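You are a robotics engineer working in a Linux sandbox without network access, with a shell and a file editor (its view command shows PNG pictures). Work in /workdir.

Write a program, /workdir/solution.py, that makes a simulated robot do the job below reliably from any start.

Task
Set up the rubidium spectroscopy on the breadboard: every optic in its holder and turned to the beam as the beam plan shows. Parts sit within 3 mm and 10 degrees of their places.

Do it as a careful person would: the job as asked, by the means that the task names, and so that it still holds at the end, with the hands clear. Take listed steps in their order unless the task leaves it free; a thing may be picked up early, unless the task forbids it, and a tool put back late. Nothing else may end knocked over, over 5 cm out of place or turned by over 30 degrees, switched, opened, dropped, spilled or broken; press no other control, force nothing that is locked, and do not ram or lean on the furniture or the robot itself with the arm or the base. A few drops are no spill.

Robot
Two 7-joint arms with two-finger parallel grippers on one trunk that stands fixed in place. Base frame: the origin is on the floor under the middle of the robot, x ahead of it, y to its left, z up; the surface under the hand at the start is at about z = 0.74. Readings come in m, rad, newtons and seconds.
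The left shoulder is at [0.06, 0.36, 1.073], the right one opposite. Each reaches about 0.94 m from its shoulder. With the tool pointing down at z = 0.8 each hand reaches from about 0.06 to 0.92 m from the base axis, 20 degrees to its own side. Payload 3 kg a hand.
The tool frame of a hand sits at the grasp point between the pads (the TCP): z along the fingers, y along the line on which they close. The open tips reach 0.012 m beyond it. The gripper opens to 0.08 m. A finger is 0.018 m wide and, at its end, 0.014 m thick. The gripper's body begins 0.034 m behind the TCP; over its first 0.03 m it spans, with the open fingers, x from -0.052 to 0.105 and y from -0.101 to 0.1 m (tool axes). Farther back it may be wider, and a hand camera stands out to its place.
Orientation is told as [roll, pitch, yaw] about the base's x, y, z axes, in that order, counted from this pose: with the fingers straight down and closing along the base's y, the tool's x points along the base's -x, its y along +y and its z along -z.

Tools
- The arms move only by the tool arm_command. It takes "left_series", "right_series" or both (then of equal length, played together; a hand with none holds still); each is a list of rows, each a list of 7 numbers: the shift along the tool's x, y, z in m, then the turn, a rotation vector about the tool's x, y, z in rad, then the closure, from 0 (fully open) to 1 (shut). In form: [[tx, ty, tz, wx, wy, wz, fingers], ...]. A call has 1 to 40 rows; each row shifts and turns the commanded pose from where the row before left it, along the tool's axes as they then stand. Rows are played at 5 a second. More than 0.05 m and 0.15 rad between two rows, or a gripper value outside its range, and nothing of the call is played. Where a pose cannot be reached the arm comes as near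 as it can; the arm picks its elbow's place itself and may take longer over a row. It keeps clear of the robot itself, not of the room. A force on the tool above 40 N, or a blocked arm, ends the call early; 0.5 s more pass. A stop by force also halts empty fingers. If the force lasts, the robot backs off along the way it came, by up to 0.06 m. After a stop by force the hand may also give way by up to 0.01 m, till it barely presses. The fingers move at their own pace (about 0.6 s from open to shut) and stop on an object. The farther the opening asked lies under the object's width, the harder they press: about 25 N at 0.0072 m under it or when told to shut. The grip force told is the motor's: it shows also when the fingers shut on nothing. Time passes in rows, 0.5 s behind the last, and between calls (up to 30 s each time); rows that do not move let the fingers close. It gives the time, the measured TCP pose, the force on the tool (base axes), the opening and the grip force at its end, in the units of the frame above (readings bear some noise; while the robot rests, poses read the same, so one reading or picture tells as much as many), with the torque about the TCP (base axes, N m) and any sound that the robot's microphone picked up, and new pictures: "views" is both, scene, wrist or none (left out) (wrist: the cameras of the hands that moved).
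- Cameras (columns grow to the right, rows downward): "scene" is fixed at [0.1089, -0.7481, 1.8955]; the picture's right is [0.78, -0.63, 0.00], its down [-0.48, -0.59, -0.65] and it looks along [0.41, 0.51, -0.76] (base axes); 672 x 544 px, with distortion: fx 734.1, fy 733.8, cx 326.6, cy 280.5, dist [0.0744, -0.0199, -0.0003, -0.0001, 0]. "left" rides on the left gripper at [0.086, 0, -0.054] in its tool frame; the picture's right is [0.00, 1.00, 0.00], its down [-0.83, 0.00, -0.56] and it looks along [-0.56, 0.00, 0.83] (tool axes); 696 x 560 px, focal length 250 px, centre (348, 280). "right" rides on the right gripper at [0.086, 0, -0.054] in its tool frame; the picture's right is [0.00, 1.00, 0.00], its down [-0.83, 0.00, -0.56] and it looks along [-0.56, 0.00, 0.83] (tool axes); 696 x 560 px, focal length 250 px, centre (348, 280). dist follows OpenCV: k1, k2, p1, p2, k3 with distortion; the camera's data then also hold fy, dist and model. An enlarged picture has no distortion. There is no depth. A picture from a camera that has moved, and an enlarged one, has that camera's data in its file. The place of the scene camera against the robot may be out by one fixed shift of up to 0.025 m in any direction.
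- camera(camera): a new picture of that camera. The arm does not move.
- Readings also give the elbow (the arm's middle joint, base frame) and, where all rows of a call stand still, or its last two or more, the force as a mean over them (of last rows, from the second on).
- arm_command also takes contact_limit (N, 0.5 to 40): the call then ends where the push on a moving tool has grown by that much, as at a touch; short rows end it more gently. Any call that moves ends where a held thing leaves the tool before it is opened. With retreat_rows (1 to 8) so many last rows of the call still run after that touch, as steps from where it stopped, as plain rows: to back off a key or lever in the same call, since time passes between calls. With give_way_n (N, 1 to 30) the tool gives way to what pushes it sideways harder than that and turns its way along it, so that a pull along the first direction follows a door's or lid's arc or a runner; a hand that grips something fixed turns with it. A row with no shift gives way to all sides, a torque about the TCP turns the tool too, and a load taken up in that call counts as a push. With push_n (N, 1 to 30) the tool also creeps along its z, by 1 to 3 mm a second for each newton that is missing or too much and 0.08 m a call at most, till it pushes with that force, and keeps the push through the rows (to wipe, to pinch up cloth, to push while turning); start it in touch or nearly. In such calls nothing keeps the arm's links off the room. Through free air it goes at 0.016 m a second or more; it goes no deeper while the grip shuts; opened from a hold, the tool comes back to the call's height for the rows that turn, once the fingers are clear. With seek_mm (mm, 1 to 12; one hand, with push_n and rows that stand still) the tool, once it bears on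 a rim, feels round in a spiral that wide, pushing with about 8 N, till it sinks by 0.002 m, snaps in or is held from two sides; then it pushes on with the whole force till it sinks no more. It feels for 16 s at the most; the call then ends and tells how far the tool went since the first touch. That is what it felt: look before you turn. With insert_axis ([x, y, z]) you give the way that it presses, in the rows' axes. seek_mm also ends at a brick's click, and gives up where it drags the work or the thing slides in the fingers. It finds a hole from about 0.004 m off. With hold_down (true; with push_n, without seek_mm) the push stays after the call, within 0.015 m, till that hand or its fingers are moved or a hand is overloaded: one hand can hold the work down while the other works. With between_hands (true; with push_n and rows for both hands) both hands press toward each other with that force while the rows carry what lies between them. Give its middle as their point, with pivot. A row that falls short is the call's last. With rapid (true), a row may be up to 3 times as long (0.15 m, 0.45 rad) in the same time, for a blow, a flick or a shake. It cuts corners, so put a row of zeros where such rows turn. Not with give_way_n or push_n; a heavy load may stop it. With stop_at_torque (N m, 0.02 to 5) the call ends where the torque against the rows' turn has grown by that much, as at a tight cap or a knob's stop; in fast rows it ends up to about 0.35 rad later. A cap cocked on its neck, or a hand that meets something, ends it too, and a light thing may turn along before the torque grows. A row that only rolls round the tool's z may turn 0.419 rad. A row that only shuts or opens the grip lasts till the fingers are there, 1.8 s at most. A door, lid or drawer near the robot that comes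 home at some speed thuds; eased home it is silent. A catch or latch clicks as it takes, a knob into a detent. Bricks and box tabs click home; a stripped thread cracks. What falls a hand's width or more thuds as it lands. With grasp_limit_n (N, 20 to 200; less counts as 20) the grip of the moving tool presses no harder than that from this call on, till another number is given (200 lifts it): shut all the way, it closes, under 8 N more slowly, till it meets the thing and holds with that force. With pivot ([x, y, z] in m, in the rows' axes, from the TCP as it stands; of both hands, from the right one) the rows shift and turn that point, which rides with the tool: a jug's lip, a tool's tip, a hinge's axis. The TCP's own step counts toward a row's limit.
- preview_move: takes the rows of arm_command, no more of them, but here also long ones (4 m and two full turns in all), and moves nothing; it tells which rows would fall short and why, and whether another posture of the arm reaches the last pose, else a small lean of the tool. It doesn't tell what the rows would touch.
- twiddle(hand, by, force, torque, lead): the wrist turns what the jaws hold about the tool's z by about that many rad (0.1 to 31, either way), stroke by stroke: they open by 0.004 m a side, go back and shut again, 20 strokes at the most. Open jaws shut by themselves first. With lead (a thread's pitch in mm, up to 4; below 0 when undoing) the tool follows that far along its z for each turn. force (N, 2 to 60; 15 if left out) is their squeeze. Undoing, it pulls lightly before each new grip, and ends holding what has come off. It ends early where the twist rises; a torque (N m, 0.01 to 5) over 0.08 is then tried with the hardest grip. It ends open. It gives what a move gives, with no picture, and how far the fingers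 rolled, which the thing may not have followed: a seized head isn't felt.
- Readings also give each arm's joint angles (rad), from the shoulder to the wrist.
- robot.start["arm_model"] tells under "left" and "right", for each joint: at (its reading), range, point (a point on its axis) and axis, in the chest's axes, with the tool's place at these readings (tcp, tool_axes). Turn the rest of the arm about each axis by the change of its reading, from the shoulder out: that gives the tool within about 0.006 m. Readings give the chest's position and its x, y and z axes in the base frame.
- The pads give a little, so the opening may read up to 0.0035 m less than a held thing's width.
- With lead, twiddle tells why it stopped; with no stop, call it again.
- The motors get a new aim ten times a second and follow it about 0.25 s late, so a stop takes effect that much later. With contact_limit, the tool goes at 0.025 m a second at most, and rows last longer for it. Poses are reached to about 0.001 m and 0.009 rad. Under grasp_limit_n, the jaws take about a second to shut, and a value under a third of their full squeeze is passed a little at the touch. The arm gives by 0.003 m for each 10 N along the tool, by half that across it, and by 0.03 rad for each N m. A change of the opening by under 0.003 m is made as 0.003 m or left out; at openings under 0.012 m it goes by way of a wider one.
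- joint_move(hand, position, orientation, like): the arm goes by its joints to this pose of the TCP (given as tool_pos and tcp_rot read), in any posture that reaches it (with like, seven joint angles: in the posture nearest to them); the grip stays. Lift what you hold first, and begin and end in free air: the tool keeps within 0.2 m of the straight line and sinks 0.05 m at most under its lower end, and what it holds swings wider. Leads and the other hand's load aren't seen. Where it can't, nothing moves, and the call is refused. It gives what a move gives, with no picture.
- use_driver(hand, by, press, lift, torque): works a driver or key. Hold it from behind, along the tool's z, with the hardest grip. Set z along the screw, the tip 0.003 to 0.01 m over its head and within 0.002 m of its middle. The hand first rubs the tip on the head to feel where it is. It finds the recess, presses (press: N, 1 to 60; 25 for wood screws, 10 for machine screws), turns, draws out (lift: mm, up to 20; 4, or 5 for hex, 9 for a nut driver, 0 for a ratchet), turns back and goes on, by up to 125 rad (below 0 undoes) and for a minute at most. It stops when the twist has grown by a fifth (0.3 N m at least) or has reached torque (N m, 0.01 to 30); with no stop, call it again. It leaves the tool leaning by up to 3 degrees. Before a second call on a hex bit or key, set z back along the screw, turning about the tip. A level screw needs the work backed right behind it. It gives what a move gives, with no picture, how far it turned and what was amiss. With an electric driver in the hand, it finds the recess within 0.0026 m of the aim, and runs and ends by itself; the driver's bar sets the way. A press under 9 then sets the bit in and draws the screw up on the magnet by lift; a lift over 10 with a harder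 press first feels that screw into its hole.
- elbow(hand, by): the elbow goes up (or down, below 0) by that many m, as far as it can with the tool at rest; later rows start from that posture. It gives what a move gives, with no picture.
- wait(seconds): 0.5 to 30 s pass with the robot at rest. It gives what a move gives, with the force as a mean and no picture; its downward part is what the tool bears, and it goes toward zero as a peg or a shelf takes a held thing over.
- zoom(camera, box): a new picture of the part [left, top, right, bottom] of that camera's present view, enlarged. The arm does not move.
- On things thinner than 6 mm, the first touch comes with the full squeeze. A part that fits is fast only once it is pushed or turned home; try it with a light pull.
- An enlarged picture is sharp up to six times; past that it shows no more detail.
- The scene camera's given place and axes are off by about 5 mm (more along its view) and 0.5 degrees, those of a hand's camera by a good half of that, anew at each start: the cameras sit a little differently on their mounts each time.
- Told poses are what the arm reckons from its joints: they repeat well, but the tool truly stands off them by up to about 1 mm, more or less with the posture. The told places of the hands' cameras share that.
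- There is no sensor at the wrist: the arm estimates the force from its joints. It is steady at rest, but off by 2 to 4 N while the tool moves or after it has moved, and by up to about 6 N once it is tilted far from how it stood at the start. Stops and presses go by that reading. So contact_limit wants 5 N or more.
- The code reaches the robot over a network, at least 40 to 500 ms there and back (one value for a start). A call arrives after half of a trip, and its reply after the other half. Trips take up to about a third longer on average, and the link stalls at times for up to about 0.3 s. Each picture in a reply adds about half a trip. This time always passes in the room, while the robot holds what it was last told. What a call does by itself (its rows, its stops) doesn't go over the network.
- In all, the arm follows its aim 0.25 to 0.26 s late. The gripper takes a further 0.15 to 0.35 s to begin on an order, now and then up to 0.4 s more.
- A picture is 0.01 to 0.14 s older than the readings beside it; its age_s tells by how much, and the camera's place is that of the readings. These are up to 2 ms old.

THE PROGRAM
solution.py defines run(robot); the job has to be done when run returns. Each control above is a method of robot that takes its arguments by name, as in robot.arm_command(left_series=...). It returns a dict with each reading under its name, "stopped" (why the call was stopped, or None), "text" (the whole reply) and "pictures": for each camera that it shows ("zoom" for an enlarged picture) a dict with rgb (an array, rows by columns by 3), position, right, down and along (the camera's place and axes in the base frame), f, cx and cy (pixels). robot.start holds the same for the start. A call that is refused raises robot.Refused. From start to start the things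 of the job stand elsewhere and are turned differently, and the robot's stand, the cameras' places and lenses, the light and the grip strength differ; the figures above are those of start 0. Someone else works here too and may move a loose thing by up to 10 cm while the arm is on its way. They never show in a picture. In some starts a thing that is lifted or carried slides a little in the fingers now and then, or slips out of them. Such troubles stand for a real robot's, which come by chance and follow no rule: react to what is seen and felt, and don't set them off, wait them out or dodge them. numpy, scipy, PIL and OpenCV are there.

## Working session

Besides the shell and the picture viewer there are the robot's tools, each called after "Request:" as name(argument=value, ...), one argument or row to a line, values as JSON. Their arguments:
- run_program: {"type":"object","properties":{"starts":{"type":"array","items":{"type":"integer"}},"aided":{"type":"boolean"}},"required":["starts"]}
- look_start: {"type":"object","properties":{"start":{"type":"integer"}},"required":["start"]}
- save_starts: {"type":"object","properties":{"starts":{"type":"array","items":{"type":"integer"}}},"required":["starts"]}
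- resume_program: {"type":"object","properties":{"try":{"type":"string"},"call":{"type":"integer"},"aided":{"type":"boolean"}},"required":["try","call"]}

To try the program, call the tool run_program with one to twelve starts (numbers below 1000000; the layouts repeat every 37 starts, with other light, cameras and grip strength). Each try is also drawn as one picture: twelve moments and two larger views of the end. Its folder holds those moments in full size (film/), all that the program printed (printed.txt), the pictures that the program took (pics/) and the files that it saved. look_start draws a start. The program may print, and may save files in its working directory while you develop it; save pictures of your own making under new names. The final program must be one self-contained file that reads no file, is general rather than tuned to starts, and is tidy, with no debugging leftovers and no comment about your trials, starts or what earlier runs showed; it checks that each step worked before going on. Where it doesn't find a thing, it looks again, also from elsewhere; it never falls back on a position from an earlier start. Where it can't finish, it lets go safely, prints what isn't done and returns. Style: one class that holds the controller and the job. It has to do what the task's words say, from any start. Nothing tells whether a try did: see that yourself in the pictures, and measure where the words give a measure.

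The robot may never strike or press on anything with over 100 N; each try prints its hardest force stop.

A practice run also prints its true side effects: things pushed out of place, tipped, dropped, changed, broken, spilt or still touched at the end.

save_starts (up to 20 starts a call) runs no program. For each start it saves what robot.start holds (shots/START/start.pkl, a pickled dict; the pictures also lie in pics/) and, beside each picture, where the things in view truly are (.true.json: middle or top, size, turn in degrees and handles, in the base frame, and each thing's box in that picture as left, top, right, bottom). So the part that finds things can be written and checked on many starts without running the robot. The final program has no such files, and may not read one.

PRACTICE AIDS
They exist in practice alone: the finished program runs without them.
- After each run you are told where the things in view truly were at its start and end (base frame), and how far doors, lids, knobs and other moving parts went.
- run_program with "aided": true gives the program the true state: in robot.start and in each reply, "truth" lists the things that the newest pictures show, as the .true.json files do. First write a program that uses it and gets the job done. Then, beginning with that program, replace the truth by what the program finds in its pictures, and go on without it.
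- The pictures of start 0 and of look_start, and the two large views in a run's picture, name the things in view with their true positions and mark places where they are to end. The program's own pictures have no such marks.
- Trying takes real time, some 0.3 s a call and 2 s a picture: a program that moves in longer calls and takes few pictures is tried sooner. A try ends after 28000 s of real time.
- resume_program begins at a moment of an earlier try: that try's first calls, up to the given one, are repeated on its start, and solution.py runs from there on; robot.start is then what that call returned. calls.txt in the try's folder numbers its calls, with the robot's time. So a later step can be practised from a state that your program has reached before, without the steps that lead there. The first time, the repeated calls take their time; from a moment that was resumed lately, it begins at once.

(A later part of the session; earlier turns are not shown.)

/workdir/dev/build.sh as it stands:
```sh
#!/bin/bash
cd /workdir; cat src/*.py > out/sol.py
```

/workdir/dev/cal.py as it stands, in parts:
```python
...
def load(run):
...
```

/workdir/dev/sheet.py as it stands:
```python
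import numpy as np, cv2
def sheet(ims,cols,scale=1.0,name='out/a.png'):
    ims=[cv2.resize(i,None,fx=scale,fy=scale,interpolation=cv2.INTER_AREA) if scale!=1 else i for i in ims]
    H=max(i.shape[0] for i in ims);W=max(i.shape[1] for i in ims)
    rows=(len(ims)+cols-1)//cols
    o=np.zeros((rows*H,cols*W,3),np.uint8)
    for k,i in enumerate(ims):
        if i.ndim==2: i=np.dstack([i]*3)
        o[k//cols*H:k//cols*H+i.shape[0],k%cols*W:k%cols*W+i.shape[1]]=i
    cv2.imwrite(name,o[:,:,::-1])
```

```bash
cd /workdir && cat src/d_grasp.py
```

```text
# ---------------------------------------------------------------- the hand, its grips and the arm

SIDES = {1: 'left', -1: 'right'}
DOWN = np.diag([-1.0, 1.0, -1.0])
FULL_GAP = 0.08
CLEAR_HEIGHT = 0.865
CAMERA = frame((0.086, 0, -0.054), np.array([Y, unit(np.array([-0.83, 0, -0.56])), unit(np.array([-0.56, 0, 0.83]))]).T)

# The hand in the tool's frame, in millimetres; the fingers are shut.
FINGERS = {side: [box((0, side * 7.25, 3), (18, 14.5, 18), 'hand'),
                  solid([(x, side * y, z) for x in (-10.5, 10.5)
                         for y, z in ((1, -6), (15.5, -6), (27, -24), (27, -34), (6, -34))], 'hand')] for side in SIDES}
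PALM = box((0, 0, -42), (48, 208, 16), 'hand')
HAND = [box((0, 0, -98), (50, 212, 132), 'hand'), box((-40, 0, -61), (30, 38, 46), 'hand'),
        solid([(x, y, z) for y in (-21, 21) for x, z in ((93, -41), (114, -71), (68, -57), (90, -88))], 'hand'),
        box((52, 0, -84), (56, 24, 34), 'hand'), rod((0, 0, -160), Z, 96, 90, 'hand', 12)]

# Grips: point on the optic, closing axis, width, axis about which the grip may roll, and how little it is liked.
BY_POST = ((0, 0, 24), X, 12.6, Z, 2.5)
RING_GRIPS = (((0, 0, 57), X, 37.5, Y, 0), ((0, 0, 70), Y, 12, None, 1.2), BY_POST)
GRIPS = {
    'iris': RING_GRIPS, 'blue waveplate': RING_GRIPS, 'yellow waveplate': RING_GRIPS, 'lens': RING_GRIPS,
    'mirror': (((0, 1, 58), X, 38, None, 0), ((12, -2.2, 69), Y, 18.5, None, 3), ((-12, -2.2, 45), Y, 18.5, None, 3),
               BY_POST),
    'collimator': (((0, 0, 57), X, 30, None, 0), ((0, -20, 57), X, 16, Y, 1), ((0, -5, 57), Y, 45.6, None, 1.6),
                   BY_POST),
    'dump': (((0, 5, 57.3), X, 27, Y, 0), ((0, 2, 57.3), Y, 28, None, 0.8), BY_POST),
    'cube': (((0, 0, 42), X, 34, None, 0), ((0, 0, 42), Y, 34, None, 0), ((0, 0, 59), X, 20, None, 1),
             ((0, 0, 59), Y, 20, None, 1), BY_POST),
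    'filter': (((0, 0, 57), X, 36, None, 0), ((0, 0, 68), Y, 10.3, None, 1.2), BY_POST),
    'photodiode': (((0, 0, 61), X, 32, None, 0), ((0, 0, 74), Y, 24, None, 1.2), BY_POST),
    'cell': (*[((x, 0, 0), Y, 25, X, abs(x) / 20) for x in (0, -9, 9, -22, 22)], ((0, 0, 0), X, 69, None, 2)),
}
# Where on the pad the grip's point may lie (tool x, z), and the room left beside each open finger; each with its cost.
PAD_SPOTS = (((0, 3), 0), ((0, 6.5), 0.1), ((0, 9), 0.35), ((-5, 3), 0.35), ((5, 3), 0.35), ((-5, 8), 0.5), ((5, 8), 0.5))
FINGER_ROOMS = ((7.5, 0), (4, 0.4), (13, 0.3))


@lru_cache(None)
def grasps(kind):
    """All ways to hold an optic: the tool's pose in the optic's frame, width, opening and cost."""
    table = []
    for point, closing, width, rolling, dislike in GRIPS[kind]:
        rolls = np.eye(3)[None] if rolling is None else about(rolling, np.arange(-90, 90, 15) if rolling is Z
                                                              else np.arange(-60, 61, 15))
        plain = np.array([np.c_[np.cross(way * closing, -Z), way * closing, -Z] for way in (1, -1)])
        axes = (rolls[:, None, None] @ about(closing, np.arange(0, 360, 15))[:, None] @ plain).reshape(-1, 3, 3)
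        for ((x, z), off_centre), (room, cramped) in product(PAD_SPOTS, FINGER_ROOMS):
            if width + 2 * room <= FULL_GAP / MM:
                poses = frame((point - axes @ (x, 0, z)) * MM, axes)
                rest = np.array([width * MM, (width + 2 * room) * MM, dislike + off_centre + cramped])
                table.append((poses, *np.repeat(rest[:, None], len(poses), 1)))
    return tuple(np.concatenate(column) for column in zip(*table))


def lattice(one, spacing):
    """Points spread over the surface of a solid."""
    low, high = one.corners.min(0), one.corners.max(0)
    steps = [np.linspace(a, b, int(np.ceil((b - a) / spacing)) + 1) for a, b in zip(low, high)]
    points = np.stack(np.meshgrid(*steps), -1).reshape(-1, 3)
    depth = (points @ one.planes[:, :3].T + one.planes[:, 3]).max(1)
    return np.r_[one.corners, one.edges[::round(spacing / 0.003), :3], points[(depth < 1e-6) & (depth > -0.7 * spacing)]]


@lru_cache(None)
def hand_points():
    """Points on the hand, each with the side of the finger that it moves with (0 for none), in batches."""
    groups = [(lattice(one, 0.005), side) for side in SIDES for one in FINGERS[side]]
    groups += [(lattice(one, 0.009), 0) for one in HAND]
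    points = np.concatenate([np.c_[group, np.full(len(group), side)] for group, side in groups])
    order = np.argsort(-points[:, 2] + 0.03 * np.random.default_rng(0).normal(size=len(points)))
    return np.split(points[order], [60, 200, 600, 1400])


MAP_CORNER, MAP_SIZE = np.array([0.1, -0.95]), (1200, 1900)


def tops_of(thing, extra):
    """The heights of a thing's solids on the millimetre map, grown by a margin for safety."""
    patches, inward = [], inverse(thing.pose)
    for index, one in enumerate(thing.body.solids):
        plate = index == 0 and one.tone in ('board', 'white') and thing.body is not CARD
        margin = 0.002 if plate else extra + (0.009 if thing.body is CARD else 0.0023)
        corners = carry(thing.pose, one.corners)[:, :2] - MAP_CORNER
        low = np.clip((corners.min(0) - margin) / MM, 0, MAP_SIZE).astype(int)
        high = np.clip((corners.max(0) + margin) / MM + 1, 0, MAP_SIZE).astype(int)
        x, y = (MAP_CORNER[k] + (np.arange(low[k], high[k]) + 0.5) * MM for k in (0, 1))
        a, b, c, d = (one.planes @ inward).T[:, :, None, None]
        c = np.where(np.abs(c) < 1e-6, 1e-6, c)
        level = (margin * (1 - 0.5 * np.abs(c)) - a * x[:, None] - b * y - d) / c
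        top, bottom = np.where(c > 0, level, np.inf).min(0), np.where(c < 0, level, -np.inf).max(0)
        patches.append((np.s_[low[0]:high[0], low[1]:high[1]], np.where(top > bottom, top, 0).astype(np.float32)))
    return patches


def relief(things, extra=0.0, floor=TABLE_TOP + MM):
    """A map of the highest point over each square millimetre of the bench."""
    heights = np.full(MAP_SIZE, floor, np.float32)
    for thing in things:
        known = thing.__dict__.setdefault('tops', {})
        if extra not in known or known[extra][0] is not thing.pose:
            known[extra] = thing.pose, tops_of(thing, extra)
        for cells, top in known[extra][1]:
            np.maximum(heights[cells], top, out=heights[cells])
    return heights


def above(heights, points):
    """How far each point is above a relief."""
    cells = ((points[..., :2] - MAP_CORNER) / MM).astype(int).clip(0, np.subtract(MAP_SIZE, 1))
    return points[..., 2] - heights[cells[..., 0], cells[..., 1]]


def hand_clear(heights, tools, gaps):
    """For each pose of the tool: can the hand come straight down to it?"""
    left = np.arange(len(tools))
    gaps = np.broadcast_to(gaps, len(tools))
    for batch in hand_points():
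        for chunk in np.array_split(left, len(left) * len(batch) // 500000 + 1):
            spread = gaps[chunk, None, None] / 2 * batch[:, 3:] * tools[chunk, None, :3, 1]
            left = np.setdiff1d(left, chunk[above(heights, carry(tools[chunk], batch[:, :3]) + spread).min(1) < 0])
    return np.isin(np.arange(len(tools)), left)


def lean_of(axes):
    """The angle between the tool and straight down."""
    return np.arccos(np.clip(-axes[..., 2, 2], -1, 1))


def bearing(arm, tools):
    """Poses as position, lean vector and yaw; the yaw is counted so that the last joint stays in its range."""
    lean = unit(np.cross(-Z, tools[..., :3, 2])) * lean_of(axes_of(tools))[..., None]
    level = turn(-lean) @ axes_of(tools) @ DOWN
    out = place(tools) - arm.shoulder
    middle = np.arctan2(out[..., 1], out[..., 0]) - arm.side * np.pi / 4
    yaw = middle + (np.arctan2(level[..., 1, 0], level[..., 0, 0]) - middle + np.pi) % (2 * np.pi) - np.pi
    return np.concatenate([place(tools), lean, yaw[..., None]], -1)


def tool_at(bearings):
    return frame(bearings[..., :3], turn(bearings[..., 3:6]) @ turn(bearings[..., 6:] * Z) @ DOWN)


def stretch(arm, tools):
    """Roughly how far the wrist is from the shoulder."""
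    out = place(tools) - 0.207 * tools[..., :3, 2] - arm.shoulder
    along = (out * tools[..., :3, 2]).sum(-1)
    return np.hypot(np.sqrt(np.maximum((out ** 2).sum(-1) - along ** 2, 0)) - 0.088, along)


def chain(arm, joints):
    """The joints' points and axes and the tool's pose, for rows of joint angles."""
    pose, points, axes = np.tile(arm.chest, (len(joints), 1, 1)), [], []
    for point, axis, angles in zip(arm.points, arm.axes, (joints - arm.at).T):
        points.append(carry(pose, point))
        axes.append(axes_of(pose) @ axis)
        pose = pose @ frame(point, turn(angles[:, None] * axis)) @ frame(-point)
    return np.stack(points, 1), np.stack(axes, 1), pose @ arm.tool_at_start


def strain(arm, tools, heights):
    """How awkward each pose of the tool is for the arm; infinite if out of reach or if the arm would touch."""
    joints = np.tile(arm.at, (len(tools), 1))
    start, goal = bearing(arm, chain(arm, joints[:1])[2]), bearing(arm, tools)
    for share in np.minimum(np.arange(1, 15) / 7, 1):
        aim = tool_at(start + (goal - start) * share)
        points, axes, tool = chain(arm, joints)
        miss = np.c_[place(aim) - place(tool), 0.3 * turn_of(axes_of(aim) @ np.swapaxes(axes_of(tool), 1, 2))]
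        lever = np.concatenate([np.cross(axes, place(tool)[:, None] - points), 0.3 * axes], 2)
        damping = np.diag([3e-4, 3e-4, 3e-3, 3e-4, 3e-4, 3e-4, 3e-4])
        step = np.linalg.solve(lever @ np.swapaxes(lever, 1, 2) + damping, lever @ miss[..., None])[..., 0]
        joints = np.clip(joints + step.clip(-0.5, 0.5), *arm.limits.T)
    spare = np.minimum(joints - arm.limits[:, 0], arm.limits[:, 1] - joints).min(1)
    far = np.maximum(stretch(arm, tools) - 0.64, 0) / 0.07
    wrist, elbow, hinge = points[:, 5], points[:, 3], axes[:, 5]
    balls = [place(tool) - 0.24 * tool[:, :3, 2]]
    balls += [wrist + (elbow - wrist) * share + side * hinge for share in (0, 0.25, 0.5) for side in (-0.07, 0, 0.07)]
    steps = np.arange(-0.044, 0.045, 0.011)
    ball = grid_over(steps, steps, 0.0).reshape(-1, 3)
    ball[:, 2] = -np.sqrt(0.068 ** 2 - (ball ** 2).sum(1))
    clear = above(heights, np.stack(balls, 1)[:, :, None] + ball).min((1, 2)) > 0
    fine = (length(miss) < 0.0015) & (spare > 0.08) & (far < 1) & clear
    return np.where(fine, 0.8 * far ** 2 + 2 * np.maximum(0.35 - spare, 0), np.inf)
```

```bash
cd /workdir && cat src/e_job.py
```

```text
# ---------------------------------------------------------------- the job

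EASY = 2.2
MOST_MOVES = 70
ROWS = (0,) * 4 + (1,) * 7 + (2,) * 3
# Survey stations of the left camera (x, y from the board's middle, yaw); the right camera takes their mirror image.
STATIONS = ((-0.22, 0.42, 0), (-0.22, 0.12, 0), (0, 0.12, 0), (0, 0.10, 80), (0, 0.42, 0), (0, 0.52, -80), (0, 0.24, -80))
SEARCH_ORDER = ('collimator', 'photodiode', 'yellow waveplate', 'lens', 'cube', 'filter', 'blue waveplate', 'cell',
                'mirror', 'dump', 'iris')


class SpectroscopyBuilder:
    """Drives the two arms and keeps track of what stands where."""

    def __init__(self, robot):
        self.robot, self.readings = robot, robot.start
        self.arms = [self.describe_arm(side) for side in SIDES]
        self.board, self.furniture, self.parts, self.refused = None, [], [], []

    # ------------------------------------------------------------ controller

    def describe_arm(self, side):
        name = SIDES[side]
        model = self.readings['arm_model'][name]
        chest = frame(self.readings['chest position'], np.array(self.readings['chest axes']).T)
        arm = Record(side=side, name=name, chest=chest, at=np.array(model['at']), limits=np.array(model['range']),
                     points=np.array(model['point']), axes=unit(np.array(model['axis'])),
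                     tool_at_start=frame(model['tcp'], np.array(model['tool_axes']).T),
                     shoulder=carry(chest, np.array(model['point'][0])),
                     rest=frame((0.33, side * 0.58, 1.1), DOWN), mount=np.eye(4), closure=0.0, load=None, hold=None)
        arm.aim = self.tool(arm)
        arm.lens = inverse(arm.aim) @ develop(self.readings['pictures'][name], arm.mount, []).told
        return arm

    def tool(self, arm):
        axes = Rotation.from_euler('xyz', self.readings[arm.name + '_tcp_rot']).as_matrix() @ DOWN
        return frame(self.readings[arm.name + '_tool_pos'], axes)

    def gap(self, arm):
        return self.readings[arm.name + '_finger_gap']

    @staticmethod
    def rows_through(poses, closure, stride=0.048, twist=0.145):
        """Rows that lead from the first pose through the others."""
        rows = []
        for start, end in zip(poses, poses[1:]):
            step = inverse(start) @ end
            turning = turn_of(axes_of(step))
            count = int(max(length(place(step)) / stride, length(turning) / twist)) + 1
            rows += [[*map(float, turn(-turning * k / count) @ place(step) / count), *map(float, turning / count),
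                      closure] for k in range(count)]
        return rows

    def follow(self, arm, poses, stride=0.048, **options):
        """Moves the tool through the poses; tells whether it came to the last."""
        rows = self.rows_through([arm.aim, *poses], arm.closure, stride)
        for first in range(0, len(rows), 40):
            self.readings = self.robot.arm_command(**{arm.name + '_series': rows[first:first + 40]}, views='none',
                                                   **options)
            if self.readings['stopped']:
                break
        off = inverse(poses[-1]) @ self.tool(arm)
        arrived = not self.readings['stopped'] and length(place(off)) < 0.004 and length(turn_of(axes_of(off))) < 0.04
        arm.aim = poses[-1] @ frame(place(off) * 0.4, turn(turn_of(axes_of(off)) * 0.4)) if arrived else self.tool(arm)
        return arrived

    def set_gap(self, arm, gap):
        arm.closure = float(np.clip(1 - gap / FULL_GAP, 0, 1))
        self.follow(arm, [arm.aim])

    def lifted(self, arm, tools):
        """The poses raised as far as needed for the hand, the wrist and the load to pass over everything."""
        corners = np.concatenate([one.corners for one in (*HAND, FINGERS[1][0], FINGERS[-1][0])])
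        corners = np.r_[corners, corners[-16:] + Y * FULL_GAP / 2, corners[-16:] - Y * FULL_GAP / 2,
                        about(Z, np.arange(0, 360, 30)) @ (0.15, 0, -0.207)]
        if arm.load:
            corners = np.r_[corners, carry(arm.hold, arm.load.body.corners)]
        return frame(Z * np.maximum(CLEAR_HEIGHT - carry(tools, corners)[..., 2].min(-1), 0)[..., None]) @ tools

    def route(self, arm, start, goal):
        """Poses from one raised pose to another that keep off the cards."""
        start, goal = bearing(arm, start), bearing(arm, goal)
        cards = relief([thing for thing in self.furniture if thing.body is CARD])
        for bow in np.arange(0, 0.2, 0.03):
            span = goal - start
            count = int(max((length(span[:3]) + 3 * bow) / 0.046, length(span[3:]) / 0.135)) + 1
            share = np.arange(1, count + 1)[:, None] / count
            back = bow * np.minimum(1, 4 * np.minimum(share, 1 - share))
            poses = self.lifted(arm, frame(-X * back) @ tool_at(start + span * share))
            load = carry(poses @ arm.hold, arm.load.body.corners) if arm.load else place(poses)
            if hand_clear(cards, poses[:-1], FULL_GAP * (1 - arm.closure)).all() and above(cards, load).min() > 0:
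                break
        return list(poses)

    def rise(self, arm):
        """Straight up, slowly at first, to where the hand and its load clear everything."""
        top = self.lifted(arm, arm.aim)
        climb = top[2, 3] - arm.aim[2, 3]
        if climb < 0.002:
            return True
        slow = [frame(Z * height) @ arm.aim for height in (0.003, 0.008, 0.015, 0.024, 0.036) if height < climb]
        return self.follow(arm, [*slow, top], 0.025)

    def travel(self, arm, goal):
        """Up, and over everything to the place above a pose. The other arm makes room first."""
        for other in self.arms:
            if other is not arm and length(place(other.aim) - place(other.rest)) > 0.05:
                self.retire(other)
        return self.rise(arm) and self.follow(arm, self.route(arm, arm.aim, self.lifted(arm, goal)))

    def retire(self, arm):
        self.rise(arm)
        if not self.follow(arm, self.route(arm, arm.aim, arm.rest)):
            self.untangle(arm)

    def untangle(self, arm):
        """Brings an arm that fell short of its aim back to a plain posture."""
        self.rise(arm)
        self.follow(arm, [frame(Z * max(1.05 - arm.aim[2, 3], 0) - X * 0.05) @ arm.aim])
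        try:
            self.readings = self.robot.joint_move(hand=arm.name, position=[float(v) for v in place(arm.rest)],
                                                  orientation=[0.0, 0.0, 0.0], like=[float(v) for v in arm.at])
        except self.robot.Refused:
            pass
        arm.aim = self.tool(arm)

    def in_reach(self, arm, tools):
        """Asks the robot whether the arm can go down to each of the poses in turn."""
        poses = [arm.aim]
        for tool in tools:
            top = self.lifted(arm, tool)
            way = self.route(arm, self.lifted(arm, poses[-1]), top)
            poses += [*way[3::4], top, tool, top]
        try:
            reply = self.robot.preview_move(**{arm.name + '_series': self.rows_through(poses, arm.closure, 1, 1)[:40]})
        except self.robot.Refused:
            return True
        return 'every row is in reach' in reply['text']

    # ------------------------------------------------------------ looking

    def fixtures(self):
        return [self.board, *self.furniture]

    def resting(self, *but):
        """The optics that are known and not in a hand."""
        but = (*but, *(arm.load for arm in self.arms))
        return [part for part in self.parts if all(part is not other for other in but)]

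    def view_of(self, arm, picture):
        tool = develop(picture, arm.mount, []).told @ inverse(arm.lens)
        blockers = [(tool @ frame(Y * side * self.gap(arm) / 2), FINGERS[side]) for side in SIDES] + [(tool, [PALM])]
        view = develop(picture, arm.mount, blockers)
        view.side, view.tool = arm.side, tool
        if self.furniture:
            explain(view, [Record(body=TABLE, pose=self.board.pose), *self.fixtures()])
        return view

    def picture(self, arm):
        return self.view_of(arm, self.robot.camera(camera=arm.name)['pictures'][arm.name])

    def close_up(self, arm, points):
        """An enlarged picture that shows the points."""
        first = self.robot.start['pictures'][arm.name]
        size = np.array(first['rgb'].shape[1::-1])
        camera = Record(pose=self.tool(arm) @ arm.lens @ arm.mount, f=first['f'], centre=(first['cx'], first['cy']))
        pixels = project(camera, points)[0]
        half = size / 2 * np.clip((np.ptp(pixels, axis=0) / size).max() * 1.25, 0.3, 0.9)
        middle = np.clip((pixels.min(0) + pixels.max(0)) / 2, half, size - half)
        reply = self.robot.zoom(camera=arm.name, box=[int(v) for v in (*(middle - half), *(middle + half))])
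        return self.view_of(arm, reply['pictures']['zoom'])

    def look_at(self, arm, point, eyes, towards):
        """A picture of a point from a side other than the given eyes', with the hand near the given pose."""
        yaw, ahead, aside = np.array(list(product(np.arange(0, 360, 20), (0.02, 0.07, 0.12, 0.18),
                                                  (-0.1, -0.05, 0, 0.05, 0.1)))).T
        axes = about(Z, yaw) @ DOWN
        offset = np.c_[ahead - place(CAMERA)[0], aside, np.zeros(len(yaw))]
        tools = frame(np.r_[point[:2], CLEAR_HEIGHT + 0.035] + (axes @ offset[..., None])[..., 0], axes)
        sights = unit(place(tools @ CAMERA) - point)
        apart = np.abs(bearing(arm, tools) - bearing(arm, towards))
        cost = 8 * length(place(tools @ CAMERA) - point) + 0.5 * apart[:, 6] + length(apart[:, :3]) + 2 * np.abs(aside)
        for eye in eyes:
            cost += 4 * np.maximum(0.7 - np.arccos(np.clip(sights @ unit(eye - point), -1, 1)), 0)
        heights = relief(self.furniture, 0.01)
        cost += strain(arm, tools, heights) + np.where(hand_clear(heights, tools, FULL_GAP), 0, np.inf)
        if np.isfinite(cost.min()) and not self.travel(arm, tools[cost.argmin()]):
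            self.untangle(arm)
        return self.picture(arm)

    def look_round(self, point, count=3):
        arm, views = min(self.arms, key=lambda arm: length(arm.shoulder - point)), []
        for _ in range(count):
            views.append(self.look_at(arm, point, [place(view.pose) for view in views], arm.aim))
        return views

    def tour(self, middle, shift=(0, 0)):
        """Pictures of the whole bench from both hands."""
        views = []
        for arm in self.arms:
            self.set_gap(arm, FULL_GAP)
            for x, y, yaw in STATIONS:
                axes = about(Z, arm.side * yaw) @ DOWN
                spot = np.r_[middle[:2] + shift + (x, arm.side * y), 1.02] - axes @ place(CAMERA)
                out = (spot - arm.shoulder) * (1, 1, 0)
                if not self.travel(arm, frame(spot - unit(out) * max(length(out) - 0.77, 0), axes)):
                    self.untangle(arm)
                views.append(self.picture(arm))
        return views

    def survey(self):
        """Finds the board, the furniture and the optics, and calibrates the hand cameras on the board's holes."""
        views = [self.view_of(arm, self.robot.start['pictures'][arm.name]) for arm in self.arms]
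        board = find_board(views)[0]
        for _ in range(3):
            views = self.tour(place(board))
            board, mounts, agreeing = calibrate(views, find_board(views)[0])
            if agreeing > 150 and length(place(find_board(views)[0]) - place(board)) < 0.005:
                break
        else:
            raise RuntimeError('the breadboard was not found')
        for arm in self.arms:
            arm.mount = mounts[arm.side]
        self.board = Record(body=BOARD, pose=board)
        self.take_stock(views)

    def take_stock(self, views):
        """Brings everything up to date from the pictures of a tour."""
        self.furniture = find_furniture(views, self.board.pose)
        for view in views:
            explain(view, [Record(body=TABLE, pose=self.board.pose), *self.fixtures()])
        self.update(views, self.resting())

    def missing(self):
        kinds = [kind for kind, *_ in PLAN]
        for part in self.parts:
            kinds.remove(part.kind)
        return sorted(kinds, key=SEARCH_ORDER.index)

    def clues(self, part, views):
        near = best_views(views, carry(part.pose, part.body.head))
        others = self.resting(part) + [Record(body=arm.load.body, pose=self.tool(arm) @ arm.hold)
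                                       for arm in self.arms if arm.load]
        return [evidence(view, part.kind, others) for view in near]

    def doubted(self, part, clues):
        """Do the pictures speak against an optic being where it is thought to be?"""
        moved = improve(part.kind, part.pose, clues, (0.006, 0.006, 0, 0, 0, 0.3), 0.002)
        here, there = rate(part.kind, np.array([part.pose, moved]), clues, 0.002)
        shift = length(carry(moved, part.body.corners) - carry(part.pose, part.body.corners)).max()
        return here < -0.08 or (there > here + 0.15 and shift > 0.004)

    def update(self, views, parts):
        """Fits the optics anew where several views show them, and searches for all that are not where they were."""
        gone = []
        for part in parts:
            clues = self.clues(part, views)
            if len(clues) > 1:
                sighting = settle(part.kind, part.pose, clues)
                part.pose = sighting.pose
                if sighting.score < 0.2 or self.doubted(part, clues):
                    gone.append(part)
        self.parts = self.resting(*gone)
        xs, ys = np.arange(-0.22, 0.36, 0.004) + self.board.pose[0, 3], np.arange(-0.62, 0.62, 0.004) + self.board.pose[1, 3]
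        for kind in self.missing():
            count = {'mirror': 5, 'dump': 8, 'iris': 10}.get(kind, 3)
            known = [carry(part.pose, part.body.head) for part in gone if part.kind == kind]
            sighting = search(kind, lambda clues: [*known, *hot_spots(kind, clues, xs, ys, count)], views,
                              self.fixtures(), self.parts, self.seats())
            if sighting and sighting.score > 0.2:
                self.parts.append(sighting)

    def look_again(self, points):
        """Looks for the missing and the doubted optics round the points, then on the whole bench."""
        for point in points:
            self.update(self.look_round(point, 4), self.resting())
        for shift in ((0, 0), (-0.06, 0.05)):
            if self.missing():
                self.take_stock(self.tour(place(self.board.pose), shift))

    def surprises(self, views, point, *but):
        """Checks the things round a point in new pictures; gives the places of those that have moved."""
        places = []
        for part in self.resting(*but):
            centre = carry(part.pose, part.body.centre)
            clues = self.clues(part, views) if length(centre - point) < 0.22 else []
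            if clues and self.doubted(part, clues):
                places.append(centre)
        return places

    # ------------------------------------------------------------ planning

    def seats(self):
        """The holders of the plan in its order, then the spare seats on the stands."""
        seats = []
        for (kind, x, y, degrees), row in zip(PLAN, ROWS):
            spot = np.array([x, y, 63 if kind == 'cell' else 6]) * MM
            seats.append(Record(kind=kind, row=row, for_cell=kind == 'cell', owner=self.board,
                                pose=self.board.pose @ frame(spot, about(Z, degrees))))
        for stand in self.furniture:
            if stand.body is not CARD:
                spots = [(x, y, 11) for x, y in SOCKETS[stand.side]] + [(110, 0, 31)] * (stand.side < 0)
                seats += [Record(kind=None, for_cell=spot[2] > 11, owner=stand,
                                 pose=stand.pose @ frame(np.array(spot) * MM, about(Z, 90))) for spot in spots]
        return seats

    @staticmethod
    def targets(kind, seat, any_turn=False):
        """The poses that an optic may have in a seat."""
        if kind == 'cell':
            turns = (about(Z, [0, 180])[:, None] @ about(X, [0, -15, 15, -30, 30])).reshape(-1, 3, 3)
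        else:
            turns = about(Z, np.arange(0, 360, 20) if any_turn else [0, 180] if kind in TWO_WAYS else [0])
        return [Record(pose=seat.pose @ frame(axes=axes), seat=seat) for axes in turns]

    @staticmethod
    def sits_in(part, seat):
        off = inverse(seat.pose) @ part.pose
        level = abs(off[2, 0]) < 0.07 if part.kind == 'cell' else off[2, 2] > 0.99
        return length(place(off)) < 0.003 and level

    def is_placed(self, part, seat):
        along = (inverse(seat.pose) @ part.pose)[0, 0]
        return part.kind == seat.kind and self.sits_in(part, seat) \
            and (abs(along) if part.kind in TWO_WAYS else along) > np.cos(np.radians(5))

    def open_jobs(self):
        """The optics that are not yet in place, each with its holder, in the plan's order."""
        seats = [seat for seat in self.seats() if seat.kind and not any(self.is_placed(p, seat) for p in self.parts)]
        loose = [part for part in self.parts if not any(self.is_placed(part, seat) for seat in self.seats())]
        if not (seats and loose):
            return []
        cost = [[length(place(part.pose) - place(seat.pose)) ** 2 - self.sits_in(part, seat) + 100 * (part.kind != seat.kind)
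                 for part in loose] for seat in seats]
        return [(loose[j], seats[i]) for i, j in zip(*linear_sum_assignment(cost)) if loose[j].kind == seats[i].kind]

    def spare_targets(self, part, holders_too=False, keep_off=()):
        seats = [seat for seat in self.seats() if seat.for_cell == (part.kind == 'cell')
                 and (holders_too or seat.kind is None) and not self.sits_in(part, seat)
                 and all(length((place(seat.pose) - spot)[:2]) > 0.11 for spot in keep_off)]
        return [target for seat in seats for target in self.targets(part.kind, seat, True)]

    def floor_targets(self, part, keep_off=()):
        """Poses in which an optic can be laid down on a free patch of the table or the board."""
        heights, steps = relief([*self.fixtures(), *self.resting(part)]), np.arange(-0.055, 0.056, 0.005)
        disc = grid_over(steps, steps, 0.0).reshape(-1, 3)
        spots = carry(self.board.pose, grid_over(np.arange(-0.13, 0.2, 0.01), np.arange(-0.53, 0.54, 0.01), 0.0)).reshape(-1, 3)
        levels = -above(heights, (spots * (1, 1, 0))[:, None] + disc[length(disc) < 0.056])
        spots[:, 2] = levels.min(1) - MM
        chosen = []
        for spot in spots[np.ptp(levels, axis=1) < MM]:
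            if all(length((spot - other)[:2]) > 0.1 for other in (*chosen, *keep_off)):
                chosen.append(spot)
        ways = [frame(-carry(way, (part.body.corners.min(0) + part.body.corners.max(0)) / 2) * (1, 1, 0)) @ way
                for way in resting_ways(part.kind)[:3]]
        return [Record(pose=unrolled(part.kind, frame(spot, about(Z, degrees)) @ way), seat=None, way=(index, degrees))
                for spot in chosen for index, way in enumerate(ways) for degrees in range(0, 360, 30)]

    def holds_at(self, part, pose, others, choices):
        """Of the grasps given as choices, the costs of those that the hand can make at a pose; else infinite."""
        holds, widths, gaps, costs = choices
        tools, lean = pose @ holds, lean_of(axes_of(pose @ holds))
        costs = np.where(lean < 1.1, costs + 1.2 * lean ** 2, np.inf)
        things = [*self.fixtures(), *others]
        core = carry(pose, part.body.skin[:, :3] - 0.004 * part.body.skin[:, 3:6])
        if above(relief(others, floor=0.0), core).min() < 0:
            return np.full(len(costs), np.inf)
        tests = ((relief([*things, Record(body=part.body, pose=pose)]), gaps, np.inf), (relief(things), widths, np.inf),
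                 (relief(things, 0.003), gaps, 0.6))
        for heights, openings, fine in tests:
            left = np.flatnonzero(np.isfinite(costs))
            costs[left[~hand_clear(heights, tools[left], openings[left])]] += fine
        return costs

    def moves(self, part, targets, others, pose=None, arms=None, choices=None):
        """The best way, where there is one, to bring an optic from its pose to each of the targets."""
        pose = part.pose if pose is None else pose
        holds, widths, gaps, _ = choices = choices or grasps(part.kind)
        in_hand = any(arm.load is part for arm in self.arms)
        costs = choices[3] if in_hand else self.holds_at(part, pose, others, choices)
        usable, goals = np.flatnonzero(np.isfinite(costs)), np.array([target.pose for target in targets])
        if not (len(usable) and len(targets)):
            return []
        things = [*self.fixtures(), *others]
        tight, roomy, optics = relief(things), relief(things, 0.003), relief(others, floor=0.0)
        free = above(optics, carry(goals, part.body.skin[::2, :3])).min(1) > 0
        ends, starts, best = goals[:, None] @ holds[usable], pose @ holds[usable], {}
        for arm in arms or self.arms:
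            lean, far = lean_of(axes_of(ends)), stretch(arm, ends)
            fine = (lean < 1.2) & (far < 0.71) & free[:, None] & (in_hand or stretch(arm, starts) < 0.71)
            fine &= ~self.was_refused(arm, ends) & (in_hand or ~self.was_refused(arm, starts))
            total = np.where(fine, costs[usable] + 0.6 * lean ** 2, np.inf)
            rank = np.argsort(total, 1)[:, :max(40, 3000 // len(targets))]
            goal, hold = np.nonzero(np.isfinite(np.take_along_axis(total, rank, 1)))
            hold = rank[goal, hold]
            for openings in (gaps, widths):
                clear = hand_clear(tight, ends[goal, hold], openings[usable[hold]])
                goal, hold = goal[clear], hold[clear]
            if not len(goal):
                continue
            total = total[goal, hold] + 0.6 * ~hand_clear(roomy, ends[goal, hold], gaps[usable[hold]])
            total += strain(arm, ends[goal, hold], tight)
            if not in_hand:
                kept, back = np.unique(hold, return_inverse=True)
                total += strain(arm, starts[kept], tight)[back]
            for index in np.flatnonzero(np.isfinite(total)):
                if goal[index] not in best or total[index] < best[goal[index]].cost:
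                    grasp = usable[hold[index]]
                    best[goal[index]] = Record(cost=total[index], part=part, arm=arm, target=targets[goal[index]],
                                               hold=holds[grasp], width=widths[grasp], gap=gaps[grasp])
        moves = list(best.values())
        for move in moves:
            if move.target.seat is None or move.gap - move.width < 0.02:
                continue
        return sorted(moves, key=lambda move: move.cost)
```

View /workdir/start0/pics/000_scene.png

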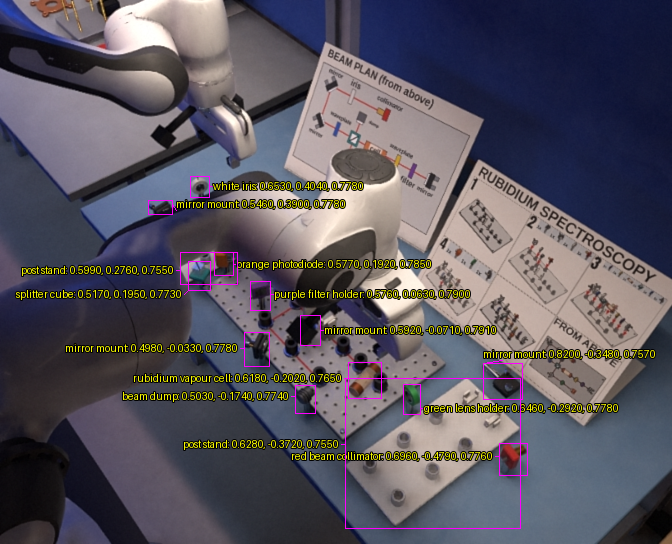

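```bash
cd /workdir && cat dev/off.py dev/t5.py dev/par.sh; ls runs out shots dev; cat dev/models.py | head -30; cat shots/0/pics/*scene*.true.json | head -c 2500
```

```text
import sys,pickle,time,os; sys.path[:0]=['/workdir/out','/workdir/dev']
os.system('/workdir/dev/build.sh')
from sol import *
from sheet import sheet
from models import NAMES
R0=np.diag([-1.,1,-1])
def hand_solids(g=80):
    return [box((0,0,-50),(48,208,32),'steel')]+[solid([(x,s*y,z) for x in(-10.5,10.5) for y,z in((g/2,12),(g/2+15,12),(g/2,-34),(g/2+27,-24),(g/2+27,-34))],'steel') for s in(-1,1)]
def survey(s):
    V=[]; L=pickle.load(open(f'/workdir/runs/007_start{s}/log.pkl','rb')); hs=hand_solids()
    for d in L:
        for h,p in d['pictures'].items():
            p['rgb']=cv2.imdecode(p['rgb'],1); st=d['state']
            tool=frame(st[h+'_tool_pos'],Rotation.from_euler('xyz',st[h+'_tcp_rot']).as_matrix()@R0)
            v=develop(p,np.eye(4),[(tool,hs)]); v.side=1 if h=='left' else -1; v.rgb=p['rgb']; V.append(v)
    T={}
    for d in L:
        for t in d.get('truth') or []: T[(t['name'],tuple(np.round(t['centre'],2)))]=t
    return V,list(T.values())
def dr(v,b,P,im,k,col=(0,255,0),off=(0,0)):
    pts,ac,rim=outline(b,carry(inverse(P),place(v.pose)),1500); px,d=project(v,carry(P,pts))
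    for p in px[d>0.02]: cv2.circle(im,tuple(np.round(((p-off+.5)*k-.5)*16).astype(int)),10,col,-1,cv2.LINE_AA,4)
def scene(s):
    V,T=survey(s); B,mounts,F=pickle.load(open(f'/workdir/out/f{s}.pkl','rb'))
    for v in V: v.pose=v.told@mounts[v.side]
    fx=[Record(body=TABLE,pose=B),Record(body=BOARD,pose=B)]+[Record(body=CARD if c else STANDS[sd],pose=P,side=sd) for sd,c,P in F]
    return V,T,fx
from off import *
ORDER=['collimator','photodiode','yellow waveplate','lens','cube','filter','blue waveplate','cell','mirror','dump','iris']
def tc(t): return np.array(t['centre'])
def err(r,T):
    k=r.kind; cs=r.body.corners[r.body.corners[:,2]<(0.077 if k=='iris' else 1)]
    c=carry(r.pose,(cs.min(0)+cs.max(0))/2); t=min([t for t in T if NAMES.get(t['name'])==k],key=lambda t:length(c-tc(t)))
    yaw=np.degrees(np.arctan2(r.pose[1,0],r.pose[0,0]))-t['yaw']; m=180 if k in TWO_WAYS else 360
    return length(c-tc(t))*1e3,(yaw+m/2)%m-m/2,np.degrees(np.arccos(np.clip(r.pose[2,2],-1,1)))-t['tilt']
if __name__=='__main__':
  for s in map(int,sys.argv[1:]):
    V,T,fx=scene(s); t0=time.time()
    for v in V: explain(v,fx)
    B=fx[0].pose; xs=B[0,3]+np.arange(-.22,.34,.004); ys=B[1,3]+np.arange(-.62,.62,.004); found=[]; o=[]
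    for k in ORDER:
        q=k[:3]
        for n in range(4 if k=='mirror' else 1):
            r=search(k,lambda C:hot_spots(k,C,xs,ys,{'mirror':5,'dump':8,'iris':10}.get(k,2)),V,fx,found,[])
            if not r: q+=' NONE'; continue
            found.append(r)
            e,y,tl=err(r,T); q+=f" {r.score*100:.0f}"+(f"[{e:.0f}mm {y:.0f}° {tl:.0f}°]" if e>3 or abs(y)>5 or (abs(tl)>4 and k!='cell') else '')
        o.append(q)
    print(s,' '.join(o),f't{time.time()-t0:.0f}',flush=True)
    pickle.dump([(f.kind,f.pose) for f in found],open(f'out/p{s}.pkl','wb'))
#!/bin/bash
# par.sh script : runs starts 0..11 on two cores
export OMP_NUM_THREADS=1 OPENBLAS_NUM_THREADS=1
python $1 0 1 2 3 4 5 > out/a.txt 2>&1 &
sleep 3; python $1 6 7 8 9 10 11 > out/b.txt 2>&1; wait; cat out/a.txt out/b.txt
dev:
base.py
build.sh
cal.py
fit.py
geo.py
gt.py
gt2.py
m1.py
m2.py
m3.py
m4.py
m5.py
m6.py
m7.py
m8.py
m9.py
models.py
off.py
par.sh
sheet.py
show.py
t1.py
t2.py
t3.py
t4.py
t5.py
t6.py
t7.py

out:
a.png
a.txt
b.png
b.txt
cal0.pkl
cal1.pkl
f0.pkl
f1.pkl
f10.pkl
f11.pkl
f2.pkl
f3.pkl
f4.pkl
f5.pkl
f6.pkl
f7.pkl
f8.pkl
f9.pkl
p0.pkl
p1.pkl
p10.pkl
p11.pkl
p2.pkl
p3.pkl
p4.pkl
p5.pkl
p6.pkl
p7.pkl
p8.pkl
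p9.pkl
s0.pkl
s1.pkl
s10.pkl
s11.pkl
s2.pkl
s3.pkl
s4.pkl
s5.pkl
s6.pkl
s7.pkl
s8.pkl
s9.pkl
sol.py
t1.txt
t2.txt
tones.pkl

runs:
002_start1
003_start0
004_start0
005_start0
006_start0
007_start0
007_start1
007_start10
007_start11
007_start2
007_start3
007_start4
007_start5
007_start6
007_start7
007_start8
007_start9

shots:
0
1
10
11
2
3
4
5
6
7
8
9
from geo import *
POST = rod((0, 0, 19), Z, 12.6, 38, 'steel')


def ring(tone, diameter, *more):
    return shape(rod((0, 0, 57), Y, diameter, 12, tone, 32), rod((0, 0, 57), Y, 24, 12.6, 'inset'), POST, *more)


SHAPES = {
    'collimator': shape(box((0, 0, 55), (30, 14, 34), 'red', 1.8), rod((0, -17.4, 57), Y, 16, 20.8, 'brass'),
                        rod((0, 12.4, 57), Y, 7.5, 10.8, 'steel', 8), POST),
    'iris': ring('silver', 38, rod((0, 0, 80), Z, 3.5, 8, 'steel', 8)),
    'mirror': shape(box((0, 2, 57), (38, 10, 38), 'black', 1.8), box((0, -7.7, 57), (36, 6.6, 36), 'black', 1.3),
                    rod((0, -11.4, 57), Y, 29, 1, 'steel'),
                    *[rod((-s, 18.4, 57 + s), Y, 12.5, 7.4, 'steel', 10) for s in (-12, 12)],
                    *[rod((-s, 11, 57 + s), Y, 5, 8, 'brass', 8) for s in (-12, 12)], POST),
    'dump': shape(rod((0, 4, 57.3), Y, 22, 24, 'grey'), rod((0, -10, 57.3), Y, 21.6, 3.6, 'steel'),
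                  *[rod((0, y, 57.3), Y, 27, 2, 'grey') for y in (1, 6, 11)], box((0, 0, 43), (12, 12, 10), 'grey'), POST),
    'blue waveplate': ring('blue', 37.4), 'yellow waveplate': ring('yellow', 37.4), 'lens': ring('green', 37.6),
    'cube': shape(box((0, 0, 42), (34, 34, 8), 'teal', 1.8), box((0, 0, 56.3), (20, 20, 20.6), 'glass'),
                  solid([[s + t, s - t, z] for s in (-9.6, 9.6) for t in (-1, 1) for z in (66.2, 66.8)], 'black'), POST),
    'cell': shape(*[rod((x, 0, 0), X, 25, 14.4, 'copper') for x in (-27.2, 27.2)], rod((0, 0, 0), X, 24.6, 40, 'glass')),
    'filter': shape(box((0, 0, 56), (36, 10, 36), 'purple', 1.8), box((0, 0, 56), (24, 10.6, 24), 'inset'), POST),
    'photodiode': shape(box((0, 0, 58.3), (32, 24, 40.6), 'orange', 2.8), rod((0, -16.3, 57), Y, 22, 8.6, 'steel'),
                        rod((0, 2, 84), Z, 9.4, 11, 'steel', 12), POST),
}
NAMES={'rubidium vapour cell':'cell','mirror mount':'mirror','green lens holder':'lens','red beam collimator':'collimator','beam dump':'dump','orange photodiode':'photodiode','white iris':'iris','purple filter holder':'filter','splitter cube':'cube','blue waveplate':'blue waveplate','yellow waveplate':'yellow waveplate'}
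{"time_s": 0.0, "things": [{"name": "rubidium vapour cell", "centre": [0.618, -0.202, 0.765], "size": [0.07, 0.025, 0.025], "yaw": -168.0, "tilt": 0, "foot_top_z": [0.753, 0.778], "box": [348, 362, 381, 398]}, {"name": "blue waveplate", "centre": [0.727, 0.22, 0.789], "size": [0.038, 0.013, 0.076], "yaw": -108.0, "tilt": 0, "foot_top_z": [0.751, 0.827]}, {"name": "mirror mount", "centre": [0.592, -0.071, 0.791], "size": [0.038, 0.034, 0.076], "yaw": 155.0, "tilt": 0, "foot_top_z": [0.753, 0.829], "box": [300, 315, 320, 345]}, {"name": "orange photodiode", "centre": [0.577, 0.192, 0.785], "size": [0.032, 0.033, 0.09], "yaw": 51.0, "tilt": 0, "foot_top_z": [0.74, 0.83], "box": [214, 252, 233, 275]}, {"name": "white iris", "centre": [0.653, 0.404, 0.778], "size": [0.038, 0.013, 0.076], "yaw": -11.0, "tilt": 0, "foot_top_z": [0.74, 0.816], "box": [190, 176, 209, 197]}, {"name": "mirror mount", "centre": [0.546, 0.39, 0.778], "size": [0.038, 0.034, 0.076], "yaw": 7.0, "tilt": 0, "foot_top_z": [0.74, 0.816], "box": [148, 200, 172, 214]}, {"name": "purple filter holder", "centre": [0.576, 0.063, 0.79], "size": [0.036, 0.013, 0.074], "yaw": -21.0, "tilt": 0, "foot_top_z": [0.753, 0.827], "box": [250, 281, 270, 310]}, {"name": "splitter cube", "centre": [0.517, 0.195, 0.773], "size": [0.034, 0.034, 0.067], "yaw": 30.0, "tilt": 0, "foot_top_z": [0.74, 0.807], "box": [188, 261, 210, 290]}, {"name": "green lens holder", "centre": [0.646, -0.292, 0.778], "size": [0.038, 0.013, 0.076], "yaw": -101.0, "tilt": 0, "foot_top_z": [0.74, 0.816], "box": [403, 384, 420, 414]}, {"name": "mirror mount", "centre": [0.498, -0.033, 0.778], "size": [0.038, 0.034, 0.076], "yaw": 33.0, "tilt": 0, "foot_top_z": [0.74, 0.816], "box": [244, 332, 269, 366]}, {"name": "red beam collimator", "centre": [0.696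, -0.479, 0.776], "size": [0.03, 0.046, 0.072], "yaw": 78.0, "tilt": 0, "foot_top_z": [0.74, 0.812], "box": [499, 443, 527, 475]}, {"name": "yellow waveplate", "centre": [0.701, -0.132, 0.791], "size": [0.038, 0.013, 0.076], "yaw": -111.0, "tilt": 0, "foot_top_z": [0.753, 0.829]}, {"name": "mirror mount", "centre": [0.82, -0.348, 0.757], "size": [0.038, 0.034, 0.076], "yaw": -2.0, "tilt": 90, "foot_top_z": [0.74, 0.774], "box": [483, 363, 522, 399]}, {"name": "beam dump", "centre": [0.503, -0.174, 0.774], "size": [0.022, 0.028, 0.068], "yaw": 97.0, "tilt": 0, "foot_top_z": [0.74, 0.808], "box": [295, 385, 315, 413]}, {"name": "post stand", "centre": [0.599, 0.276, 0.755], "size": [0.132, 
```

```bash
cd /workdir && df -h . | tail -1; du -sh runs; ls runs/006_start0 runs/006_start0/pics | head -50; head -c 900 runs/006_start0/calls.txt; cat dev/base.py; python -c "
import pickle;d=pickle.load(open('shots/0/start.pkl','rb'));print(d.keys());print(d['arm_model']['left'])"
```

```text
/dev/vda        252G  2.3G   79G   3% /
456M	runs
runs/006_start0:
calls.txt
film
film.png
log.pkl
pics
printed.txt
solution.py

runs/006_start0/pics:
000_left.json
000_left.png
000_right.json
000_right.png
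000_scene.json
000_scene.png
004_zoom.json
004_zoom.png
006_zoom.json
006_zoom.png
008_zoom.json
008_zoom.png
011_zoom.json
011_zoom.png
013_zoom.json
013_zoom.png
015_zoom.json
015_zoom.png
018_zoom.json
018_zoom.png
020_zoom.json
020_zoom.png
036_zoom.json
036_zoom.png
041_zoom.json
041_zoom.png
044_zoom.json
044_zoom.png
049_zoom.json
049_zoom.png
054_zoom.json
054_zoom.png
059_zoom.json
059_zoom.png
064_zoom.json
064_zoom.png
069_zoom.json
069_zoom.png
074_zoom.json
074_zoom.png
1 3.4 s arm_command
2 6.2 s arm_command
3 6.3 s zoom
4 8.0 s wait
5 8.2 s zoom
6 10.6 s arm_command
7 10.8 s zoom
8 12.5 s wait
9 12.6 s zoom
10 14.5 s arm_command
11 14.6 s zoom
12 16.3 s wait
13 16.4 s zoom
14 18.6 s arm_command
15 18.7 s zoom
16 20.4 s wait
17 20.5 s zoom
18 21.4 s arm_command
19 22.3 s arm_command
20 23.1 s arm_command
21 23.9 s arm_command
22 24.8 s arm_command
23 25.6 s arm_command
24 26.4 s arm_command
25 27.3 s arm_command
26 28.1 s arm_command
27 29.0 s arm_command
28 29.8 s arm_command
29 30.6 s arm_command
30 31.9 s arm_command
31 32.0 s zoom
32 33.7 s arm_command
33 35.5 s arm_command
34 36.9 s arm_command
35 37.0 s zoom
36 38.3 s arm_command
37 39.8 s arm_command
38 39.9 s zoom
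39 42.4 s arm_command
40 43.9 s arm_command
41 45.1 s arm_command
42 45.2 s zoom
43 48.0 s arm_command
44 49.5 s arm_command
45 50.7 s arm_command
46 50.9 s zoom
47 52.7 s arm_commandimport numpy as np, pickle, time
from scipy.spatial.transform import Rotation as Rot
R0=np.diag([-1.,1.,-1.])
def rz(a): return Rot.from_rotvec([0,0,a]).as_matrix()
def ry(a): return Rot.from_rotvec([0,a,0]).as_matrix()
def rx(a): return Rot.from_rotvec([a,0,0]).as_matrix()
def rpy(v): return rz(v[2])@ry(v[1])@rx(v[0])@R0
CAM=np.array([0.086,0,-0.054])
class Bot:
    def __init__(s,robot):
        s.robot=robot; s.r=robot.start; s.log=[]
        s.cmd={h:s.pose(h) for h in('left','right')}; s.grip={'left':0.,'right':0.}
    def pose(s,h): return np.array(s.r[h+'_tool_pos']),rpy(s.r[h+'_tcp_rot'])
    def note(s,r,tag):
        if 'left_tool_pos' in r: s.r=r
        d={k:v for k,v in r.items() if k!='pictures'}; d['tag']=tag; d['state']={k:v for k,v in s.r.items() if k not in('pictures','text','truth','arm_model')}
        d['pictures']=r.get('pictures',{})
        s.log.append(d); return r
    def rows(s,h,p,R,step=0.045,turn=0.14):
        p0,Ra=s.cmd[h]
        w=Rot.from_matrix(Ra.T@R).as_rotvec()
        n=max(1,int(np.ceil(max(np.linalg.norm(p-p0)/step,np.linalg.norm(w)/turn))))
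        out=[];Rc=Ra
        for i in range(n):
            out.append([*(Rc.T@(p-p0)/n),*(w/n),s.grip[h]]); Rc=Rc@Rot.from_rotvec(w/n).as_matrix()
        return [[float(x) for x in r] for r in out]
    def move(s,h,p,R,step=0.045,turn=0.14,tag='move',hold=0,**kw):
        p=np.array(p,float)
        rows=s.rows(h,p,R,step,turn)+[[0,0,0,0,0,0,s.grip[h]]]*hold
        while rows:
            r=s.note(s.robot.arm_command(**{h+'_series':rows[:40]},views='none',**kw),tag); rows=rows[40:]
            if r['stopped']: print('STOP',r['stopped']); break
        q,Q=s.pose(h)
        e=np.linalg.norm(q-p); a=np.linalg.norm(Rot.from_matrix(Q.T@R).as_rotvec())
        print(tag,h,np.round(p,4),'err mm',np.round((q-p)*1e3,1),'rad',round(a,4),'F',r[h+'_contact_force'],'gap',r[h+'_finger_gap'],'t',r['clock'])
        s.cmd[h]=(p,R) if (e<0.003 and a<0.02 and not r['stopped']) else (q,Q)
        return r
    def campose(s,h):
        p,R=s.pose(h); a=np.arctan2(0.563,0.8265)
        A=np.array([[0,1,0],[-np.cos(a),0,-np.sin(a)],[-np.sin(a),0,np.cos(a)]])
        return p+R@CAM,A@R.T
    def zoom_at(s,h,pt,mag,tag):
        c,A=s.campose(h); v=A@(np.array(pt)-c); u=348+250.2*v[0]/v[2]; w=280+250.2*v[1]/v[2]
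        hw,hh=348/mag,280/mag
        u=min(max(u,hw),696-hw); w=min(max(w,hh),560-hh)
        return s.note(s.robot.zoom(camera=h,box=[int(round(x)) for x in(u-hw,w-hh,u+hw,w+hh)]),tag)
    def shot(s,h,tag): return s.note(s.robot.camera(camera=h),tag)
    def save(s): pickle.dump(s.log,open('log.pkl','wb'))
dict_keys(['stopped', 'text', 'clock', 'left_tool_pos', 'left_tcp_rot', 'left_contact_force', 'left_torque', 'left_finger_gap', 'left_grip_force', 'left_joint angles', 'left_elbow', 'right_tool_pos', 'right_tcp_rot', 'right_contact_force', 'right_torque', 'right_finger_gap', 'right_grip_force', 'right_joint angles', 'right_elbow', 'chest position', 'chest axes', 'pictures', 'arm_model'])
{'at': [0.29915, 0.01449, 0.07383, 1.96873, -0.0007, 1.15855, 0.37333], 'range': [[-2.86234, 2.86234], [-1.72788, 1.72788], [-2.86234, 2.86234], [0.10472, 3.03687], [-2.86234, 2.86234], [-0.57596, 3.12414], [-3.64774, 2.07694]], 'point': [[0.06, 0.36, 0.0], [0.06, 0.36, 0.0], [0.0644, 0.3587, 0.316], [0.1412, 0.3286, 0.3148], [0.4996, 0.1883, 0.2365], [0.4996, 0.1883, 0.2365], [0.5815, 0.1562, 0.1294]], 'axis': [[0.0, 0.0, -1.0], [0.2947, 0.9556, 0.0], [-0.0138, 0.0043, -0.9999], [0.3644, 0.9313, -0.0011], [-0.853, 0.3342, 0.4008], [0.3647, 0.9311, -0.0004], [0.0003, 0.0003, 1.0]], 'slides': [False, False, False, False, False, False, False], 'tcp': [0.5815, 0.1561, 0.0294], 'tool_axes': [[-1.0, -0.0001, 0.0003], [-0.0001, 1.0, -0.0003], [-0.0003, -0.0003, -1.0]]}
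```

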